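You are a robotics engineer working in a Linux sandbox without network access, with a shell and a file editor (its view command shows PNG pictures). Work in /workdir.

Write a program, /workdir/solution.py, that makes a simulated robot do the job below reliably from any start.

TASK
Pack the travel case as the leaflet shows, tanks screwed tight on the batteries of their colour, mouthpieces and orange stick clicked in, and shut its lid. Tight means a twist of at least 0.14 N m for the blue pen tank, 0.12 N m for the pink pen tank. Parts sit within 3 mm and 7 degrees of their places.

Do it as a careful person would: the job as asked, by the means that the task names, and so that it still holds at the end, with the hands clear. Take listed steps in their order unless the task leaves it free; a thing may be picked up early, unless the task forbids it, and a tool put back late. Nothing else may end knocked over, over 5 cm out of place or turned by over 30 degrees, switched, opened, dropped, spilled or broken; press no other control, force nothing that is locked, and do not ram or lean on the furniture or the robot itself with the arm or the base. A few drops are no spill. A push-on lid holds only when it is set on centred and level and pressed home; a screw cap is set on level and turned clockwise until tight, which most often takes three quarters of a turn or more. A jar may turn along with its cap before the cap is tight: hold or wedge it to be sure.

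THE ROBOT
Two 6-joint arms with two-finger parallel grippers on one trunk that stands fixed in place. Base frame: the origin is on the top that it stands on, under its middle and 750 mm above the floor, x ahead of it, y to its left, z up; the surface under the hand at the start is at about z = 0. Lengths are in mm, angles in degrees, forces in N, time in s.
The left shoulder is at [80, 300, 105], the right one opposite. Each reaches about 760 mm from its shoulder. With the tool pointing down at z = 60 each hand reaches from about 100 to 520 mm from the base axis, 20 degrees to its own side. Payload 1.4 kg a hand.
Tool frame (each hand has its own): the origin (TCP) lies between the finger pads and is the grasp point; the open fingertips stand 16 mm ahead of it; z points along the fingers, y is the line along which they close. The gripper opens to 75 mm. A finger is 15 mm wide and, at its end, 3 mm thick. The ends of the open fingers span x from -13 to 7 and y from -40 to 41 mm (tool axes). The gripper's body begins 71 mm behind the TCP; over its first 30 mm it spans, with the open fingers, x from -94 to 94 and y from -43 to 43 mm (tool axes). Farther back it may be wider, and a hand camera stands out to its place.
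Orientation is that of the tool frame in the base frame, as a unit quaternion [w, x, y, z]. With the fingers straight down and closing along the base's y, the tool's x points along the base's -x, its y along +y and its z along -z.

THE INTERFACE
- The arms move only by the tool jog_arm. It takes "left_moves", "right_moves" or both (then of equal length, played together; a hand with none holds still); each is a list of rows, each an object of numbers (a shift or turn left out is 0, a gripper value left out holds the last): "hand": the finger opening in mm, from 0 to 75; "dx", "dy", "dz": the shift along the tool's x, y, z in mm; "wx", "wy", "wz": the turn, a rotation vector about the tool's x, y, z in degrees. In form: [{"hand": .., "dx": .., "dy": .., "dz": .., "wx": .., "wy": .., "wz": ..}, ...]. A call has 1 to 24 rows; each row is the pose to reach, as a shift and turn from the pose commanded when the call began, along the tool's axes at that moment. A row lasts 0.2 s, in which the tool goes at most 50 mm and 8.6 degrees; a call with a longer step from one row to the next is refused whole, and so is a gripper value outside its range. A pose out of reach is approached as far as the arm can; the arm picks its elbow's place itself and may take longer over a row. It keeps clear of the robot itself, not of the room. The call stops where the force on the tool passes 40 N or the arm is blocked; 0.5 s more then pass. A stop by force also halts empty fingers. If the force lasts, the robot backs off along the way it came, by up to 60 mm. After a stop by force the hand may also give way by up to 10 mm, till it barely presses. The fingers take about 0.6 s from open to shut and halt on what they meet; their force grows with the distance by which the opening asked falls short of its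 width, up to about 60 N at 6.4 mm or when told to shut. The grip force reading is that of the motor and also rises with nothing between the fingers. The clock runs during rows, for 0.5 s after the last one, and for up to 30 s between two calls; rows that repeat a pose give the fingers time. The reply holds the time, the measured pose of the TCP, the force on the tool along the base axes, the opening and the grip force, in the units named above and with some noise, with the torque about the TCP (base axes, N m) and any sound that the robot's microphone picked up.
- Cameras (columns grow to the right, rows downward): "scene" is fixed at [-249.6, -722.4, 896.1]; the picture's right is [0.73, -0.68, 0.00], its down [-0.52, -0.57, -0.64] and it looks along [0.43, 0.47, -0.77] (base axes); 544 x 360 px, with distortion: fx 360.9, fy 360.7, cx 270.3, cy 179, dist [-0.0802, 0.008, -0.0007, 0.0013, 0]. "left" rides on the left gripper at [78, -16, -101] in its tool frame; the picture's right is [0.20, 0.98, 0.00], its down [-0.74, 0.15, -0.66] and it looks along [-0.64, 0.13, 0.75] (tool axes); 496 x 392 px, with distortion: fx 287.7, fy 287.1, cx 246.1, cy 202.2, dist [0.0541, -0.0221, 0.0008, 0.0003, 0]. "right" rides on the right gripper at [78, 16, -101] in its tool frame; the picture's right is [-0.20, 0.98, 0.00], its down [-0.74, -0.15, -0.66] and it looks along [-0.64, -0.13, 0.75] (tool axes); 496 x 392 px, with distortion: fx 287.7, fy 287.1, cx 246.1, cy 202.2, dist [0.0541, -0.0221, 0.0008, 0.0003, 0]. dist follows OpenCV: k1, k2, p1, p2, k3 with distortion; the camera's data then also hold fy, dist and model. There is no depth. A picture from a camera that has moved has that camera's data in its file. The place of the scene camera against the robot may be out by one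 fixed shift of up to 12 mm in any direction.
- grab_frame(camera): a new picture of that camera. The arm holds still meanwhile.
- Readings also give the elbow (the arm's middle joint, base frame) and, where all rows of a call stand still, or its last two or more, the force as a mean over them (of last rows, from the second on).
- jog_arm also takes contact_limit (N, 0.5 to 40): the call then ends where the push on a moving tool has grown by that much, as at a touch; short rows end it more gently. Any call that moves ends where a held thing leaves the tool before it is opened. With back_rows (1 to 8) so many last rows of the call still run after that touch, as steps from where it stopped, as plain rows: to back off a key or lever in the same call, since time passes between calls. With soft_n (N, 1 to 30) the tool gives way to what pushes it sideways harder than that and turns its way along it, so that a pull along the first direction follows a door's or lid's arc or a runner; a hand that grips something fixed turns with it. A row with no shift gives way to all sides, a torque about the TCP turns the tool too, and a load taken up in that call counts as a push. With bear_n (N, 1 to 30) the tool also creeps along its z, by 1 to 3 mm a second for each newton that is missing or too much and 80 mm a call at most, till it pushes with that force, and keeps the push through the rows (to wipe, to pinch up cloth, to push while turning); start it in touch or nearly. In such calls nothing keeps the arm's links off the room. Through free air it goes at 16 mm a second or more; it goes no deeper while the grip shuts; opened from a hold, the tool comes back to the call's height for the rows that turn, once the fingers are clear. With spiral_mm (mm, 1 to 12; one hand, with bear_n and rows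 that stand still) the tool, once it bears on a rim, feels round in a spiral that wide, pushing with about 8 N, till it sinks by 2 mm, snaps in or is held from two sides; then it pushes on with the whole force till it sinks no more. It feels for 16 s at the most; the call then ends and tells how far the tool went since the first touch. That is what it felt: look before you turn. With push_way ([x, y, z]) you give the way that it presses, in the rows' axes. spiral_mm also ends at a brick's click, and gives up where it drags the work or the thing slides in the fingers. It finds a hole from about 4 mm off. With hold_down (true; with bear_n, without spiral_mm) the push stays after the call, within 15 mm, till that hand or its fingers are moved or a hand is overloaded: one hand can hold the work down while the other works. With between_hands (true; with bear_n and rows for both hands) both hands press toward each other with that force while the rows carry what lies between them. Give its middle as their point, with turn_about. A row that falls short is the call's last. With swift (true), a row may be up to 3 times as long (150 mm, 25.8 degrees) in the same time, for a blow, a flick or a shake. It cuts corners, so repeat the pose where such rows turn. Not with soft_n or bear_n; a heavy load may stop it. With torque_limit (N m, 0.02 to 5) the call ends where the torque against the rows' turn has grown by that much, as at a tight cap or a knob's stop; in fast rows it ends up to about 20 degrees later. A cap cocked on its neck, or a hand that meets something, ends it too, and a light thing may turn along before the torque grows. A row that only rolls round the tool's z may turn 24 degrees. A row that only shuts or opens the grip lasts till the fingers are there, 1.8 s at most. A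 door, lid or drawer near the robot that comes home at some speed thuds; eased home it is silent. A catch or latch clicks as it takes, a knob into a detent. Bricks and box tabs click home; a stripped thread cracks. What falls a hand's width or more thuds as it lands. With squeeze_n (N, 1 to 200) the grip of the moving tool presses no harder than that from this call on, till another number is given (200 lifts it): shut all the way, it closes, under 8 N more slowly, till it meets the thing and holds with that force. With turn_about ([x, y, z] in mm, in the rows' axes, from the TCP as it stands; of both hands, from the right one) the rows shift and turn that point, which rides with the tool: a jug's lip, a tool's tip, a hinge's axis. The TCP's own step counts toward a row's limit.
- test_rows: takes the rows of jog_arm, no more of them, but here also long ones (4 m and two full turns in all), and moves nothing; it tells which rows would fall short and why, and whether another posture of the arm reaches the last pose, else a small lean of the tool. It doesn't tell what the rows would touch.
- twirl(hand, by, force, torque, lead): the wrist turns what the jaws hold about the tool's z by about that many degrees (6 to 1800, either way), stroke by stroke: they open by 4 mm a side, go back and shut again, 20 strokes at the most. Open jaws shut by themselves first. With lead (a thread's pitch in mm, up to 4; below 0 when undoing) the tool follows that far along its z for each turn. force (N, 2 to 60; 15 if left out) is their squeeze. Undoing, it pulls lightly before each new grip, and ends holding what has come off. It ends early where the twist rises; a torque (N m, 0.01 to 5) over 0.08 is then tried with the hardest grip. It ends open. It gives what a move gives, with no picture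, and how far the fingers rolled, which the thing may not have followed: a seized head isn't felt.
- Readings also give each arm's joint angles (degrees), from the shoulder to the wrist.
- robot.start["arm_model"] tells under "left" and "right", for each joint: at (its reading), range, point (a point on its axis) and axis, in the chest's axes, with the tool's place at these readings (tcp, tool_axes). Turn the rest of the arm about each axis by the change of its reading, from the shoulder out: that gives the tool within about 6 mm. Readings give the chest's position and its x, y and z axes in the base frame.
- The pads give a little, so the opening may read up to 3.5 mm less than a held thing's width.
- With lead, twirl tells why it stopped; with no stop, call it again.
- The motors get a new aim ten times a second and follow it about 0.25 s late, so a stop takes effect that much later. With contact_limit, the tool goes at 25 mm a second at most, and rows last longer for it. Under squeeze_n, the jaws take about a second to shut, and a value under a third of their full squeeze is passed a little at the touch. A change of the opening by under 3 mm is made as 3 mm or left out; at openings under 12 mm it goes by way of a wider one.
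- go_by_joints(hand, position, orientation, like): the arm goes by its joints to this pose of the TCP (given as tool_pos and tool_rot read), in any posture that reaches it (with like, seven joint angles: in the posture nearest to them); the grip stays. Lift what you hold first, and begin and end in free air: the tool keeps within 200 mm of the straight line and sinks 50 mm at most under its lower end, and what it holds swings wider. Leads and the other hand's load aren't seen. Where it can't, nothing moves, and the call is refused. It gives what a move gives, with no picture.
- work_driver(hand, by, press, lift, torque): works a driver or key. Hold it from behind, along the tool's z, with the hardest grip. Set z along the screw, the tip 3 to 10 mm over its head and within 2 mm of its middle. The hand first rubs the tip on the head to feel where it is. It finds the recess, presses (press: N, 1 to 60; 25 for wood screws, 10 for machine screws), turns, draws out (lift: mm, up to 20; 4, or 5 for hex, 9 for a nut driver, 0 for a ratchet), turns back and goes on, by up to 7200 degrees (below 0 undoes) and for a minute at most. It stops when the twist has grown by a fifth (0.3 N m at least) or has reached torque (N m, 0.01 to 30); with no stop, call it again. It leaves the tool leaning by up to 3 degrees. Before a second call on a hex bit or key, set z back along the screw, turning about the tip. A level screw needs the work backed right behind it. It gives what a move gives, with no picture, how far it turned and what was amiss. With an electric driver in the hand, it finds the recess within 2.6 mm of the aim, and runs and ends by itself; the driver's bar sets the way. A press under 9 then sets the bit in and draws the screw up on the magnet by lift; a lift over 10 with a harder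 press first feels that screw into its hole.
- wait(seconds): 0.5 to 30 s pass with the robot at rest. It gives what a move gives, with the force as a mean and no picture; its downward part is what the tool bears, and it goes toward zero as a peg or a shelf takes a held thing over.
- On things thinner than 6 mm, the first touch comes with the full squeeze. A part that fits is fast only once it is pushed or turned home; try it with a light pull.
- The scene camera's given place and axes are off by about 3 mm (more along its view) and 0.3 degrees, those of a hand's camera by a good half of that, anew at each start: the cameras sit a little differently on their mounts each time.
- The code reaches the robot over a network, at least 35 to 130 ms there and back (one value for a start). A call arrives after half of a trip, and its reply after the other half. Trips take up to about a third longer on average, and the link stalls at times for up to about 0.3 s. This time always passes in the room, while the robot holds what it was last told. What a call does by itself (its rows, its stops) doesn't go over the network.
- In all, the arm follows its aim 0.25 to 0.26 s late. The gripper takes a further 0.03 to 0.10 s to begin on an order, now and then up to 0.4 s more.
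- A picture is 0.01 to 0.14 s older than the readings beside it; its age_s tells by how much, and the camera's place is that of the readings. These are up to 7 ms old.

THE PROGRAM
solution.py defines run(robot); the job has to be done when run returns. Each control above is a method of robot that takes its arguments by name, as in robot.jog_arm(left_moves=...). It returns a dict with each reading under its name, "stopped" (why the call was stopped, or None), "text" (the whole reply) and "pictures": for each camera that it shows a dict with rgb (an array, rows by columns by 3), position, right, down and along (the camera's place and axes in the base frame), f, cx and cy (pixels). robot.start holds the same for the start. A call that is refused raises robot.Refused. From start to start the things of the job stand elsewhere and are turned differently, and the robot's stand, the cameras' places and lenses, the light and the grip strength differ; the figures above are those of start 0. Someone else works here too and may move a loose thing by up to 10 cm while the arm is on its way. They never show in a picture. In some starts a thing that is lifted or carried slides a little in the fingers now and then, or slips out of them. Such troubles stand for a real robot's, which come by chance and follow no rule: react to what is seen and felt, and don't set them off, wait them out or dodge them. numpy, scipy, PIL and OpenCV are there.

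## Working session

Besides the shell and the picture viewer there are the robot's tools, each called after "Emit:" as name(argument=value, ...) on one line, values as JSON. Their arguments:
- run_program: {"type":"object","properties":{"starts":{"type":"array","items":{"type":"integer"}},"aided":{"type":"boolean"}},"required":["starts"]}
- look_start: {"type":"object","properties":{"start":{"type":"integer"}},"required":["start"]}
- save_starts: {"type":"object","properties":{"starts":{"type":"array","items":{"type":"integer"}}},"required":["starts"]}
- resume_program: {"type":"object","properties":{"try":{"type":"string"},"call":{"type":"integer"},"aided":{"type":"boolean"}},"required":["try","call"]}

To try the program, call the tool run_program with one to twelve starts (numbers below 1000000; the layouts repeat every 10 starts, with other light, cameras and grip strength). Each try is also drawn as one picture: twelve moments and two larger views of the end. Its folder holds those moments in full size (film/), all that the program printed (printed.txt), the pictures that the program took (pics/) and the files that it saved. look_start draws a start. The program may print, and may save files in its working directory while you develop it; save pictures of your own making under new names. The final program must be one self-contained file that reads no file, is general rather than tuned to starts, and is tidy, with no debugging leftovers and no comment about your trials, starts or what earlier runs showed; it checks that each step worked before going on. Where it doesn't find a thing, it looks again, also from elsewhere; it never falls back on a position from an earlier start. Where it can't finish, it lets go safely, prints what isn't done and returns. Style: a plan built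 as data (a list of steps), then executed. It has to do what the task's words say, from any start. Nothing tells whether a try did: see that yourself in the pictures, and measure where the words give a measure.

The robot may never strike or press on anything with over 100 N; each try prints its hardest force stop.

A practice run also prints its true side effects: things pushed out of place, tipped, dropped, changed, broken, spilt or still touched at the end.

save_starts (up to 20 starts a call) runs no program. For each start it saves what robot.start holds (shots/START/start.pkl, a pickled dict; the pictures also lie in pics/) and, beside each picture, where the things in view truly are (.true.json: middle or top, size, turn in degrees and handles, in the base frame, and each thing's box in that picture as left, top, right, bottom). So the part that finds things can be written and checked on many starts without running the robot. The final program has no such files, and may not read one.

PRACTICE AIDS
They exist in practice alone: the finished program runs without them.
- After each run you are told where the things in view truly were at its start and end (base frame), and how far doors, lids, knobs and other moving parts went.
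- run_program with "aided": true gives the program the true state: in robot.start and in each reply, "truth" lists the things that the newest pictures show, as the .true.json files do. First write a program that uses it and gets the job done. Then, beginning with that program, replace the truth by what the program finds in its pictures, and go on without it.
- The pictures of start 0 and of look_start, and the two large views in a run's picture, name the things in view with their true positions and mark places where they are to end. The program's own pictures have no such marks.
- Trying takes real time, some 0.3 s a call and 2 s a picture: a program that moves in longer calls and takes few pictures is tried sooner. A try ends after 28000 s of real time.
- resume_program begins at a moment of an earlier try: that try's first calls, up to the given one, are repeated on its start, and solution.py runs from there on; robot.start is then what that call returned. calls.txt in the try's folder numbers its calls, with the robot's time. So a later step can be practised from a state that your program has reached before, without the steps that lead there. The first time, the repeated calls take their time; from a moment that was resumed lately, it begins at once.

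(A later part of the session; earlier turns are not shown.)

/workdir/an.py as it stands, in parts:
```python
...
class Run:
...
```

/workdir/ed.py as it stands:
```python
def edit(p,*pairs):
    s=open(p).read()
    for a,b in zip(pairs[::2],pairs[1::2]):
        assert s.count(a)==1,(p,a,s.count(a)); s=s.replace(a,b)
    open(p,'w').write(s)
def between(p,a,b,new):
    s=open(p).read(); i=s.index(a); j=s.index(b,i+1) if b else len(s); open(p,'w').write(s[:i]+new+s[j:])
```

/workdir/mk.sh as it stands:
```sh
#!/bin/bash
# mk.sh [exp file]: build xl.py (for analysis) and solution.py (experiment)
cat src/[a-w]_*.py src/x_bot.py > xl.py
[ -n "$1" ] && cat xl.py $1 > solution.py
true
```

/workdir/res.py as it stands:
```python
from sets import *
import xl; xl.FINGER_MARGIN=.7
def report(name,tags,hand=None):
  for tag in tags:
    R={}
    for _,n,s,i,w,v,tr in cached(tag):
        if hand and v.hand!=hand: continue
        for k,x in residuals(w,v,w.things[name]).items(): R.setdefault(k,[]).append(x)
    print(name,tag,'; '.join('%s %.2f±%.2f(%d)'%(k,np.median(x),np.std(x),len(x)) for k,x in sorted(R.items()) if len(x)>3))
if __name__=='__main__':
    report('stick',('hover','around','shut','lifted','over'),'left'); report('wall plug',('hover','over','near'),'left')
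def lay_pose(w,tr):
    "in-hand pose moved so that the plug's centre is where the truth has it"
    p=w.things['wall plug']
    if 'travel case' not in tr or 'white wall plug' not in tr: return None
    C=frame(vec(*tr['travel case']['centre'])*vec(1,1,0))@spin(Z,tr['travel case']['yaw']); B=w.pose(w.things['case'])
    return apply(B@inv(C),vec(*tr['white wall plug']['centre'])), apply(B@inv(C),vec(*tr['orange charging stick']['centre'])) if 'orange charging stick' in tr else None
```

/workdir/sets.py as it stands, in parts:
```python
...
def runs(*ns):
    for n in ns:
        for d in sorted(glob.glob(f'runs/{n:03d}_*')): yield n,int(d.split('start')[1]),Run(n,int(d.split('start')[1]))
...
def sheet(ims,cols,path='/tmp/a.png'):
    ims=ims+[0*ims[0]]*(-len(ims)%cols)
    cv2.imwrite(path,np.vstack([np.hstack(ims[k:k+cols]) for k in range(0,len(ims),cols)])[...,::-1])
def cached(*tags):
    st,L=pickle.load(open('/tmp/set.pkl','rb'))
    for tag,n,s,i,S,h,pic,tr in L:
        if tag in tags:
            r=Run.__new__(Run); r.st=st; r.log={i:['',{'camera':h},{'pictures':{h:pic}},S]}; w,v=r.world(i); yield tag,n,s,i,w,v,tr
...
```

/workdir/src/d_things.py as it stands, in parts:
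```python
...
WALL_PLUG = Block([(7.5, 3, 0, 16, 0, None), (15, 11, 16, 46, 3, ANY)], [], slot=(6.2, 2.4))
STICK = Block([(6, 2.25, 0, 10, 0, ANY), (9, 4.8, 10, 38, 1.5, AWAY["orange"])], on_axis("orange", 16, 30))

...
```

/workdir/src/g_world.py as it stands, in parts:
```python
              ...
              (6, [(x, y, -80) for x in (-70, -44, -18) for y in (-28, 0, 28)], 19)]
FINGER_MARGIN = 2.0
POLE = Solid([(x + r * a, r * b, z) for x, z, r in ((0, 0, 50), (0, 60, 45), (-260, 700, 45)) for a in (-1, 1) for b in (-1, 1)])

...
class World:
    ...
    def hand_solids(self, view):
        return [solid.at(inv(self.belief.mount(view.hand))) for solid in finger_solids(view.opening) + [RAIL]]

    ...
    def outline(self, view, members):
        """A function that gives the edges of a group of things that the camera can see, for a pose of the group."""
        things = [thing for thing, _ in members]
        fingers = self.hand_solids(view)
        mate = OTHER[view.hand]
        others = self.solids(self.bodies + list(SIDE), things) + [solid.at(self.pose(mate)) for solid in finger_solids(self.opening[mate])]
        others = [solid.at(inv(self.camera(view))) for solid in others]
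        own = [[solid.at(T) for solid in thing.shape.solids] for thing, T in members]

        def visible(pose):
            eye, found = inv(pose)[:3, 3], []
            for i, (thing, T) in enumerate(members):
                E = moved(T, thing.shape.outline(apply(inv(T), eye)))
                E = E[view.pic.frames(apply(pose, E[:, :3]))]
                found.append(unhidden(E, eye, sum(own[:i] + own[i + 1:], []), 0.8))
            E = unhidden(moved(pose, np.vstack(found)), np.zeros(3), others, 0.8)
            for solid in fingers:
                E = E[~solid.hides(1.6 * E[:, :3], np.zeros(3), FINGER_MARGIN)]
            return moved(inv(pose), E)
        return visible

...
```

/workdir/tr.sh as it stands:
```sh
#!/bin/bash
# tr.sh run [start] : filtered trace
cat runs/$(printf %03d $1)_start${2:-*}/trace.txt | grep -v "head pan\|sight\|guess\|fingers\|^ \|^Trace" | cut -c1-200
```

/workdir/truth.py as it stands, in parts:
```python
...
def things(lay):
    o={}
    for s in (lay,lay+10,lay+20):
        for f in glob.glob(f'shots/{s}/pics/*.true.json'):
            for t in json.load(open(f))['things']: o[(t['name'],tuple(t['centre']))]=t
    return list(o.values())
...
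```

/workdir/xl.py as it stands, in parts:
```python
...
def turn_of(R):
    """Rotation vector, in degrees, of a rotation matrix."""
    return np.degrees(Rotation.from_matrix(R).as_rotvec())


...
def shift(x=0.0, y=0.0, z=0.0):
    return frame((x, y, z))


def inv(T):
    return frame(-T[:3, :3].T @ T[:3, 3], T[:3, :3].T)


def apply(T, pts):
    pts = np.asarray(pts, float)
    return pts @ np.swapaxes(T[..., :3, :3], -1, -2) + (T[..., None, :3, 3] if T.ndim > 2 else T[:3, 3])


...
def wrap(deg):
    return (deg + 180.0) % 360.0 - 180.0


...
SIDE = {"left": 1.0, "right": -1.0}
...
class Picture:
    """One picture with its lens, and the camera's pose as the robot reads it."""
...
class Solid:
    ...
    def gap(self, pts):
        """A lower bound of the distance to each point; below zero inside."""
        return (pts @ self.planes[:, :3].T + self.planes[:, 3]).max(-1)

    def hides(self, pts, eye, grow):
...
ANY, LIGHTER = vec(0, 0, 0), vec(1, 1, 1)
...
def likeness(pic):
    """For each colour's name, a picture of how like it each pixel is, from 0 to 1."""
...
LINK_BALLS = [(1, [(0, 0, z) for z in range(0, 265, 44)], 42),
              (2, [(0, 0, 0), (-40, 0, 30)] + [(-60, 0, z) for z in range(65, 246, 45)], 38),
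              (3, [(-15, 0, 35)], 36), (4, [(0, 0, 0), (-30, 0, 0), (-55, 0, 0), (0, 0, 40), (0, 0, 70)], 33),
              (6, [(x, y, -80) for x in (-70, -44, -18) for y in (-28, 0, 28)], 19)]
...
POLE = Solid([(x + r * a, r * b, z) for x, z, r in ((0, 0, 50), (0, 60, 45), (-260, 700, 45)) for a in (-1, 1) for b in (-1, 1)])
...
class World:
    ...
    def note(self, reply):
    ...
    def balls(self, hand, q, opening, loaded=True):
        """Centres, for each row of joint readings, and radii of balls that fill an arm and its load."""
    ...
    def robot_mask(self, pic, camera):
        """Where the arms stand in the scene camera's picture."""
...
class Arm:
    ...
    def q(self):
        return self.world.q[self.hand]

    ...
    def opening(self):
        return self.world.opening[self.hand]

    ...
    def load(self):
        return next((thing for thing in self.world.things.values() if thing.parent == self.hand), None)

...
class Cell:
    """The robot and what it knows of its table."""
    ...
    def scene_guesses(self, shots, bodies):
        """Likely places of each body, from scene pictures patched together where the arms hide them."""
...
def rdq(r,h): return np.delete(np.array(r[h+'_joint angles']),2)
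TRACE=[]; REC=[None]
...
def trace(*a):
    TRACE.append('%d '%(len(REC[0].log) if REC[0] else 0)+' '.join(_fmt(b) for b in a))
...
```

```bash
cd /workdir && python3 - <<'E'
from ed import *
edit('src/d_things.py','(9, 4.8, 10, 38, 1.5,','(8.65, 4.7, 10, 37.8, 1.5,','(6, 2.25, 0, 10, 0, ANY)','(5.9, 2.1, 0, 10, 0, ANY)')
edit('src/g_world.py','FINGER_MARGIN = 2.0\n','','''            for solid in fingers:
                E = E[~solid.hides(1.6 * E[:, :3], np.zeros(3), FINGER_MARGIN)]''','''            for solid in fingers:
                E = E[~solid.hides(1.6 * E[:, :3], np.zeros(3), margin)]''',
'''        fingers = self.hand_solids(view)
        mate =''','''        fingers, margin = self.hand_solids(view), 0.8 if view.opening < 11 else 2.0
        mate =''')
E
./mk.sh; cat > ev.py <<'E'
from res import *
class H(Hands):
    def __init__(s,w): s.world=w; s.things=w.things
def tipstats(tag,name,z,fn):
    out=[]
    for _,n,s,i,w,v,tr in cached(tag):
        p=w.things[name]; before=p.local.copy(); del TRACE[:]; getattr(H(w),fn)(v,p); D=inv(before)@p.local
        out.append(np.r_[apply(D,z*Z)-z*Z,turn_of(D[:3,:3]),float(TRACE[-1].split('[')[0].split()[-2]),any('slid' in l for l in TRACE)])
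    out=np.array(out); print(tag,name,len(out),'mean',out.mean(0),'\n    sd',out.std(0),'max',np.abs(out).max(0)[:6])
if __name__=='__main__':
    tipstats('lifted','stick',0,'see_load'); tipstats('over','stick',0,'see_load'); tipstats('hover','stick',20,'see_part')
    for t in('hover','over','near'): tipstats(t,'wall plug',46,'see_part')
E
python3 ev.py; ./tr.sh 27 38 | tail -8; grep -h "guess\|wide" runs/027_start37/trace.txt | head -8
```

```text
lifted stick 24 mean [-0.14 -0.    0.09 -0.06  0.31 -0.09  0.97  0.  ] 
    sd [0.32 0.13 0.16 0.17 0.34 0.11 0.04 0.  ] max [0.71 0.25 0.31 0.34 1.18 0.38]
over stick 24 mean [-0.14  0.02  0.12 -0.01  0.39 -0.07  0.96  0.  ] 
    sd [0.3  0.12 0.18 0.17 0.44 0.09 0.04 0.  ] max [0.67 0.29 0.39 0.37 1.57 0.3 ]
hover stick 24 mean [ 0.12  0.09  0.01 -0.16  0.21 -0.12  0.88  0.  ] 
    sd [0.12 0.08 0.   0.18 0.11 0.09 0.07 0.  ] max [0.31 0.21 0.01 0.42 0.4  0.36]
hover wall plug 24 mean [ 0.1   0.02 -0.02 -0.24 -0.08  0.09  0.93  0.  ] 
    sd [0.08 0.07 0.01 0.13 0.11 0.12 0.08 0.  ] max [0.22 0.14 0.03 0.42 0.4  0.46]
over wall plug 24 mean [-0.06 -0.02  0.   -0.1  -0.09 -0.1   0.84  0.  ] 
    sd [0.11 0.04 0.   0.12 0.15 0.18 0.09 0.  ] max [0.34 0.12 0.01 0.29 0.31 0.49]
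near wall plug 24 mean [-0.11 -0.03  0.01 -0.05 -0.09 -0.2   0.85  0.  ] 
    sd [0.24 0.12 0.   0.15 0.23 0.21 0.08 0.  ] max [0.48 0.25 0.01 0.29 0.53 0.64]
1821 sunk [1.37 -0.98 0.45] [1.00 -0.30 0.60]
1822 sunk [-0.18 -1.56 -5.38] [1.20 -2.20 0.80]
1823 sunk [-0.01 -1.75 -6.94] [1.60 -3.40 0.70]
1824 sunk [1.29 -1.25 -8.41] [0.30 -1.00 0.30]
1825 sunk [0.74 -1.44 -9.22] [0.60 0.10 0.80]
1826 sunk [0.62 -1.31 -12.85] [-0.60 5.30 -2.00]
1828 again the stick doesn't go in
1838    ! jog_arm [[left hand out of reach, approached as far as the arm can row 8 (row 8: the arm would meet the robot's body; short by 6.0 mm and 0.0 degrees)]]
13 guess case [0.34 362.00 -111.00 86.00] 0.33
13 guess pen parts holder [0.43 233.00 -345.00 88.00] 0.10
13 guess refill holder [0.33 227.00 195.00 96.00] 0.05
15 wide case 0.13 52 1.69
18 wide case 0.16 30 1.52
21 wide case 0.18 94 1.56
39 guess case [0.34 362.00 -111.00 86.00] 0.33
39 guess pen parts holder [0.40 233.00 -345.00 88.00] 0.10
```

```bash
cd /workdir && grep -h "reach" runs/027_start39/trace.txt | cut -c1-220 | sed -n '1p;2p;$p'; ./tr.sh 27 39 | sed -n '/===== 7/,/===== 8/p' | cut -c1-110; cat src/e_search.py; python3 - <<'E'
from an import *
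r=Run(27,37); ims=[e[2]['pictures']['scene']['rgb'] for e in r.log[:14] if e[0]=='grab_frame']
cv2.imwrite('/tmp/a.png',np.hstack(ims)[...,::-1])
E
```

```text
317    ! jog_arm [[left hand out of reach, approached as far as the arm can row 4 (row 4: the arm would meet the robot's body; short by 5.0 mm and 0.0 degrees)]]
319    ! jog_arm [[left hand out of reach, approached as far as the arm can row 1 (row 1: the arm would meet the robot's body; short by 12.0 mm and 1.0 degrees)]]
325    ! jog_arm [[left hand out of reach, approached as far as the arm can row 1 (row 1: the arm would meet the robot's body; short by 11.0 mm and 0.0 degrees)]]
314 ===== 7 click the blue pen's mouthpiece in
316 part blue mouthpiece 1.00 30 [0.00 -0.03 -0.00 -0.02 -0.03 0.00]
317    ! jog_arm [[left hand out of reach, approached as far as the arm can row 4 (row 4: the arm would meet t
318 part blue mouthpiece 1.00 30 [-0.11 -0.00 -0.01 -0.07 -0.07 0.00]
319    ! jog_arm [[left hand out of reach, approached as far as the arm can row 1 (row 1: the arm would meet t
320    ! jog_arm [[left hand out of reach, approached as far as the arm can row 1 (row 1: the arm would meet t
321    ! jog_arm [[left hand out of reach, approached as far as the arm can row 1 (row 1: the arm would meet t
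322    ! jog_arm [[left hand out of reach, approached as far as the arm can row 1 (row 1: the arm would meet t
323    ! jog_arm [[left hand out of reach, approached as far as the arm can row 1 (row 1: the arm would meet t
324    ! jog_arm [[left hand out of reach, approached as far as the arm can row 1 (row 1: the arm would meet t
325    ! jog_arm [[left hand out of reach, approached as far as the arm can row 1 (row 1: the arm would meet t
327 grip blue mouthpiece 7.80
330 load blue mouthpiece 0.75 12 [-0.46 0.16 -0.34 -0.41 -1.59 0.07] [1.02 0.31 30.24] [-12.77 -0.42 -55.86]
332 part blue battery 0.96 158 [-0.06 0.50 -0.00 -0.16 0.07 0.00]
332 slid? blue mouthpiece 0.53 9 0.55 18 [5.35 1.58 -0.15 -0.27 0.02 -2.78]
332 load blue mouthpiece 0.53 9 [-0.30 0.04 -0.18 -0.08 -1.30 0.01] [1.28 0.07 30.39] [-13.05 -0.08 -55.79]
334 part blue battery 0.97 152 [-0.03 0.62 -0.01 -0.28 -0.10 0.00]
335 ready
336 sunk [2.01 1.56 -0.69] [1.20 -2.20 5.20]
337 sunk [1.68 1.61 -0.83] [0.70 -0.80 3.20]
338 sunk [2.57 1.59 -1.24] [1.70 -1.30 5.90]
339 sunk [2.37 2.45 -1.23] [0.20 -0.80 7.50]
340 sunk [2.08 1.42 -2.71] [0.40 -0.10 8.90]
341 sunk [2.62 1.49 -3.44] [-1.40 0.70 7.50]
342    ! jog_arm [[heard snap]]
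342 sunk [1.17 0.24 -6.34] [0.80 -1.40 11.00]
349 ===== 8 click the pink pen's mouthpiece in


# ---------------------------------------------------------------- finding a body anywhere in a picture

GRID = 3.0


def likeness(pic):
    """For each colour's name, a picture of how like it each pixel is, from 0 to 1."""
    logs = np.log(pic.smooth + 10)
    small = cv2.resize(logs, None, fx=1 / 8, fy=1 / 8, interpolation=cv2.INTER_AREA)
    light = small.mean(2)
    cast = np.median((small - light[..., None])[light > np.percentile(light, 70)], 0)
    white = cv2.GaussianBlur(cv2.dilate(light, np.ones((13, 13), np.uint8)), (0, 0), 4)
    dark = cv2.resize(white, (pic.width, pic.height)) - logs.mean(2)
    tint = logs - cast - logs.mean(2, keepdims=True)
    strength = np.linalg.norm(tint, axis=2)
    maps = {"black": (dark - 0.6) / 0.4 - 4 * np.maximum(strength - 0.15, 0), "white": (0.6 - dark) / 0.3,
            "foam": np.minimum((tint[..., 2] - tint[..., 0]) / 0.06, np.minimum((0.25 - strength) / 0.1, (1.1 - dark) / 0.3))}
    for name, hue in HUE.items():
        along = tint @ unit(hue)
        maps[name] = (along - 1.3 * np.sqrt(np.maximum(strength ** 2 - along ** 2, 0)) - 0.04) / 0.14
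    return {name: np.clip(m, 0, 1).astype(np.float32) for name, m in maps.items()}


def search(pic, camera, hidden, spots, middle, half, count=3):
    """The places (score, x, y, yaw) near middle at which a body's coloured spots suit the picture best."""
    pad = int(max(np.linalg.norm(p[:2]) for p, _ in spots) / GRID) + 2
    xs, ys = (middle[k] + GRID * np.arange(-int(half[k] / GRID) - pad, int(half[k] / GRID) + pad) for k in range(2))
    ground = np.stack(np.meshgrid(xs, ys, [0.0], indexing="ij"), -1)[:, :, 0]
    maps, views, layers = likeness(pic), {}, []
    for p, colour in spots:
        z = round(p[2] / 2) * 2
        if (z, colour) not in views:
            pts = apply(inv(camera), ground + z * Z)
            uv = pic.pixels(pts)
            seen = (pic.frames(pts) & (pic.sample(uv, hidden) < 0.5)).astype(np.float32)
            like = pic.sample(uv, maps[colour]) * seen
            if colour in HUE and colour != "lining":
                like = cv2.dilate(like, np.ones((2, 2), np.uint8)) - 1.5 * cv2.blur(like, (17, 17))
            elif colour == "black":
                like = like - 0.7 * cv2.blur(like, (21, 21))
            views[z, colour] = (np.maximum(like, 0) - 0.3) * seen
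        layers.append(views[z, colour])
    n, m = len(xs) - 2 * pad, len(ys) - 2 * pad
    best, heading = np.full((n, m), -np.inf, np.float32), np.zeros((n, m))
    for yaw in range(0, 360, 2):
        score = np.zeros((n, m), np.float32)
        for layer, (i, j, _) in zip(layers, np.rint(apply(spin(Z, yaw), [p for p, _ in spots]) / GRID).astype(int) + pad):
            score += layer[i:i + n, j:j + m]
        heading[score > best] = yaw
        np.maximum(best, score, out=best)
    found = []
    for _ in range(count):
        i, j = np.unravel_index(best.argmax(), best.shape)
        found.append((best[i, j] / len(spots), xs[i + pad], ys[j + pad], heading[i, j]))
        best[max(i - 8, 0):i + 9, max(j - 8, 0):j + 9] = -np.inf
    return found
```

View /tmp/a.png

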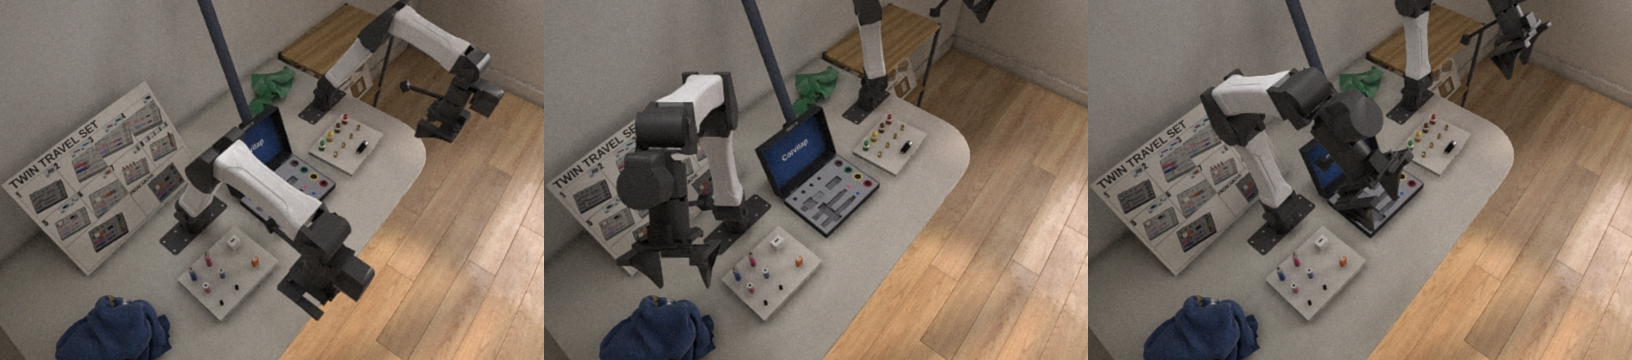

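```bash
cd /workdir && grep -l "meet the robot" runs/*/trace.txt | tr '\n' ' '; python3 - <<'E'
from sets import *
import re
for d in sorted(glob.glob('runs/02[3-7]*')):
    ev=[int(l.split()[0]) for l in open(d+'/trace.txt') if 'meet the robot' in l]
    if not ev: continue
    st,log=pickle.load(open(d+'/log.pkl','rb'))
    for i in ev[:2]:
        e=log[i-1]; h='left' if 'left_moves' in e[1] else 'right'; w=World(st); w.note(e[2]); q=w.q[h]
        c,r=w.balls(h,q,w.opening[h]); c=c[0]; up=len(LINK_BALLS[0][1]); outer=sum(len(p) for _,p,_ in LINK_BALLS[:3])
        foot=apply(shift(60,300*SIDE[h]),[(0,y,z) for y,z in((-65,-35),(65,-35),(0,10),(0,55))])
        g=POLE.gap(c[up:])-r[up:]; D=np.linalg.norm(c[outer:,None]-np.vstack([c[:up],foot]),axis=2)-r[outer:,None]-np.r_[r[:up],[48]*4]
        k=np.unravel_index(D.argmin(),D.shape)
        print(d[5:],i,h,w.read[h][:3,3].round(),q.round(),'pole %.0f'%g.min(),c[up+g.argmin()].round(),'own %.0f'%D.min(),c[outer+k[0]].round(),r[outer+k[0]],k[1])
E
python3 - <<'E'
from an import *
r=Run(27,37); pic=Picture(r.log[9][2]['pictures']['scene']) if r.log[9][0]=='grab_frame' else None
I=[i for i,e in enumerate(r.log[:14]) if e[0]=='grab_frame']; pic=Picture(r.log[I[1]][2]['pictures']['scene']); m=likeness(pic)
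cv2.imwrite('/tmp/a.png',np.hstack([m[k] for k in('foam','black','white')])*255)
E
```

```text
runs/026_start25/trace.txt runs/027_start38/trace.txt runs/027_start39/trace.txt 026_start25 762 right [ 152. -318.   64.] [-28. -33. 142.  72.  90.  40.] pole 157 [ -49. -243.  327.] own 10 [ 137. -334.  120.] 14.0 0
027_start38 1838 left [ 66. 178.  93.] [ 79. -30. 133.  73.  92.  32.] pole 69 [ 89. 113. 178.] own 46 [ 77. 187. 129.] 9.5 0
027_start39 317 left [134. 134.  44.] [ 66. -18. 138.  50.  90.  -2.] pole 71 [122. 104.  85.] own 5 [ 79. 225. 137.] 20.0 0
027_start39 319 left [134. 134.  44.] [ 66. -18. 138.  50.  90.  -2.] pole 71 [122. 104.  85.] own 5 [ 79. 225. 137.] 20.0 0[ WARN:0@0.251] global loadsave.cpp:1063 imwrite_ Unsupported depth image for selected encoder is fallbacked to CV_8U.
```

View /tmp/a.png

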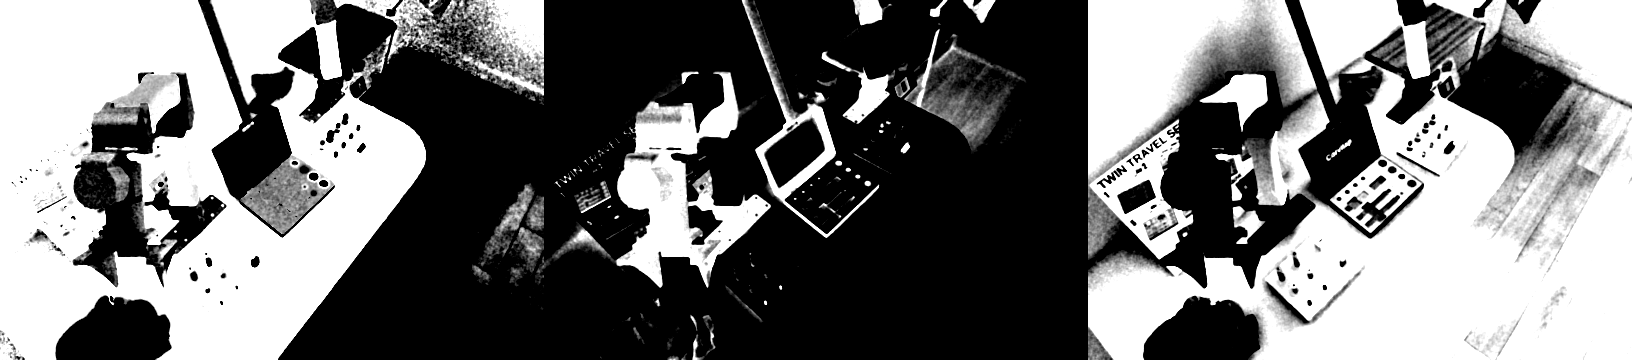

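```bash
cd /workdir && python3 - <<'E'
from ed import *
edit('src/e_search.py','''    cast = np.median((small - light[..., None])[light > np.percentile(light, 70)], 0)
''','''    bright, cast = (small - light[..., None])[light > np.median(light)], np.zeros(3)
    for spread in (0.12, 0.06, 0.04, 0.04):
        cast = np.average(bright, 0, np.exp(-0.5 * np.sum(np.square(bright - cast), 1) / spread ** 2) + 1e-12)
''','''from 0 to 1."""''','''from 0 to 1; the table's tint counts as none."""''')
E
./mk.sh; cat > evscene.py <<'E'
from sets import *
TR=pickle.load(open('truth.pkl','rb')); NM={'case':'case','pen parts holder':'stand','refill holder':'tray'}
for n,s,r in runs(*map(int,sys.argv[1:])):
    c=Cell.__new__(Cell); w=c.world=World(r.st); shots=[]
    for e in r.log[:20]:
        if e[0]=='jog_arm': w.note(e[2])
        elif e[1]['camera']=='scene' and len(shots)<3: d=e[2]['pictures']['scene']; p=Picture(d); shots.append((d,w.robot_mask(p,p.pose)))
    G=c.scene_guesses(shots,w.bodies)
    print(s,' '.join('%.2f/%.2f e%.0f,%.0f'%(g[0][0],g[1][0],np.hypot(*(np.array(g[0][1:3])-TR[s%10][NM[b.name]][:2])),abs(wrap(g[0][3]-TR[s%10][NM[b.name]][2]))) for b,g in G.items()),end=' | ')
E
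python3 evscene.py 23 26 27; python3 - <<'E'
from sets import *
rows=[]
for n,s,r in runs(26,27):
    w=World(r.st)
    for i,e in enumerate(r.log):
        if e[0]!='jog_arm' or i%2 or any('reach' in k for k in e[2]): continue
        h='left' if 'left_moves' in e[1] else 'right'; q=rdq(e[2],h); 
        c,rr=w.balls(h,q,e[2][h+'_gripper_width'],False); c=c[0]; up=len(LINK_BALLS[0][1]); outer=sum(len(p) for _,p,_ in LINK_BALLS[:3])
        foot=apply(shift(60,300*SIDE[h]),[(0,y,z) for y,z in((-65,-35),(65,-35),(0,10),(0,55))])
        g=POLE.gap(c[up:])-rr[up:]; D=np.linalg.norm(c[outer:,None]-np.vstack([c[:up],foot]),axis=2)-rr[outer:,None]-np.r_[rr[:up],[48]*4]
        rows.append((s,i,g.min(),D.min(),(c[outer:,0]-rr[outer:])[np.abs(c[outer:,1])<300].min(initial=999)))
rows=np.array(rows); print()
for k in (2,3,4): 
    best={}
    for row in rows[np.argsort(rows[:,k])]: best.setdefault(int(row[0]),round(row[k]))
    print(list(best.items())[:9])
E
```

```text
10 0.34/0.25 e9,1 0.28/0.16 e2,2 0.44/0.09 e3,0 | 11 0.42/0.29 e7,1 0.28/0.17 e9,0 0.52/0.10 e10,1 | 12 0.47/0.32 e9,1 0.45/0.16 e9,0 0.48/0.08 e9,1 | 13 0.32/0.24 e14,3 0.37/0.21 e15,2 0.47/0.09 e4,0 | 14 0.30/0.22 e12,0 0.34/0.14 e19,6 0.44/0.13 e9,2 | 15 0.30/0.20 e14,1 0.16/0.14 e819,127 0.44/0.09 e9,1 | 16 0.38/0.30 e14,1 0.18/0.17 e295,94 0.47/0.09 e17,2 | 17 0.48/0.32 e11,0 0.51/0.21 e6,4 0.36/0.10 e8,3 | 18 0.27/0.19 e5,1 0.34/0.21 e3,1 0.46/0.14 e9,0 | 19 0.24/0.16 e2,3 0.48/0.17 e10,1 0.48/0.12 e8,0 | 20 0.32/0.23 e13,1 0.43/0.23 e18,2 0.49/0.10 e8,2 | 21 0.36/0.32 e17,1 0.56/0.15 e14,2 0.50/0.09 e17,1 | 22 0.45/0.31 e1,1 0.57/0.21 e2,2 0.34/0.09 e2,1 | 23 0.35/0.27 e6,1 0.11/0.11 e276,128 0.41/0.09 e5,2 | 24 0.39/0.29 e10,2 0.16/0.15 e794,138 0.45/0.09 e5,2 | 25 0.48/0.34 e4,1 0.56/0.17 e9,3 0.42/0.09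 e6,3 | 26 0.47/0.33 e4,1 0.56/0.22 e8,2 0.25/0.09 e16,2 | 27 0.47/0.32 e5,0 0.55/0.17 e8,2 0.43/0.07 e9,1 | 28 0.26/0.18 e6,1 0.49/0.18 e4,1 0.48/0.11 e8,2 | 29 0.34/0.24 e10,3 0.37/0.24 e4,3 0.46/0.10 e9,4 | 30 0.39/0.29 e14,1 0.50/0.18 e12,0 0.39/0.06 e20,0 | 31 0.42/0.30 e14,1 0.52/0.11 e10,2 0.48/0.07 e10,1 | 32 0.45/0.31 e4,1 0.57/0.18 e4,2 0.41/0.07 e1,1 | 33 0.41/0.26 e10,1 0.45/0.18 e7,2 0.46/0.10 e17,0 | 34 0.41/0.30 e9,0 0.42/0.20 e15,4 0.49/0.09 e9,2 | 35 0.48/0.34 e6,1 0.56/0.23 e11,3 0.32/0.14 e8,3 | 36 0.34/0.32 e25,1 0.40/0.16 e15,2 0.43/0.09 e14,0 | 37 0.48/0.34 e4,0 0.54/0.23 e3,0 0.42/0.11 e5,1 | 38 0.29/0.21 e1,1 0.48/0.17 e0,1 0.48/0.11 e8,2 | 39 0.36/0.24 e16,3 0.35/0.19 e7,3 0.44/0.12 e7,4 | 
[(30, 5), (33, 6), (20, 7), (23, 11), (24, 19), (21, 21), (35, 28), (25, 28), (31, 31)]
[(29, 4), (39, 4), (33, 6), (25, 7), (21, 8), (23, 8), (20, 11), (34, 12), (36, 12)]
[(38, -30), (33, 6), (23, 6), (30, 11), (20, 12), (25, 12), (35, 13), (29, 17), (24, 19)]
```

```bash
cd /workdir && for s in 023_start15 023_start16 026_start23 026_start24; do grep "guess pen" runs/$s/trace.txt | head -1; done; python3 - <<'E'
from sets import *
import xl
ims=[]
for n,s in((23,15),(23,16),(26,23),(26,24)):
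    r=Run(n,s); c=Cell.__new__(Cell); w=c.world=World(r.st); shots=[]
    for e in r.log[:20]:
        if e[0]=='jog_arm': w.note(e[2])
        elif e[1]['camera']=='scene' and len(shots)<3: d=e[2]['pictures']['scene']; p=Picture(d); shots.append((d,w.robot_mask(p,p.pose)))
    got=[]; xl.search=lambda pic,cam,hid,*a:got.append((pic,hid)); c.scene_guesses(shots,w.bodies[:1]); pic,hid=got[0]
    m=likeness(pic); im=pic.rgb*(1-.5*hid[...,None]); k=np.dstack([m['pink']+m['orange'],m['orange']+m['black']*.3,m['blue']]).clip(0,1)*255
    ims.append(np.vstack([cv2.resize(a[20:200,150:330].astype(np.uint8),None,fx=2,fy=2) for a in(im,k)]))
sheet(ims,4)
E
```

```text
12 guess pen parts holder [0.39 164.00 39.00 266.00] 0.16
12 guess pen parts holder [0.38 176.00 54.00 272.00] 0.17
12 guess pen parts holder [0.39 176.00 45.00 262.00] 0.12
12 guess pen parts holder [0.43 185.00 48.00 276.00] 0.16
```

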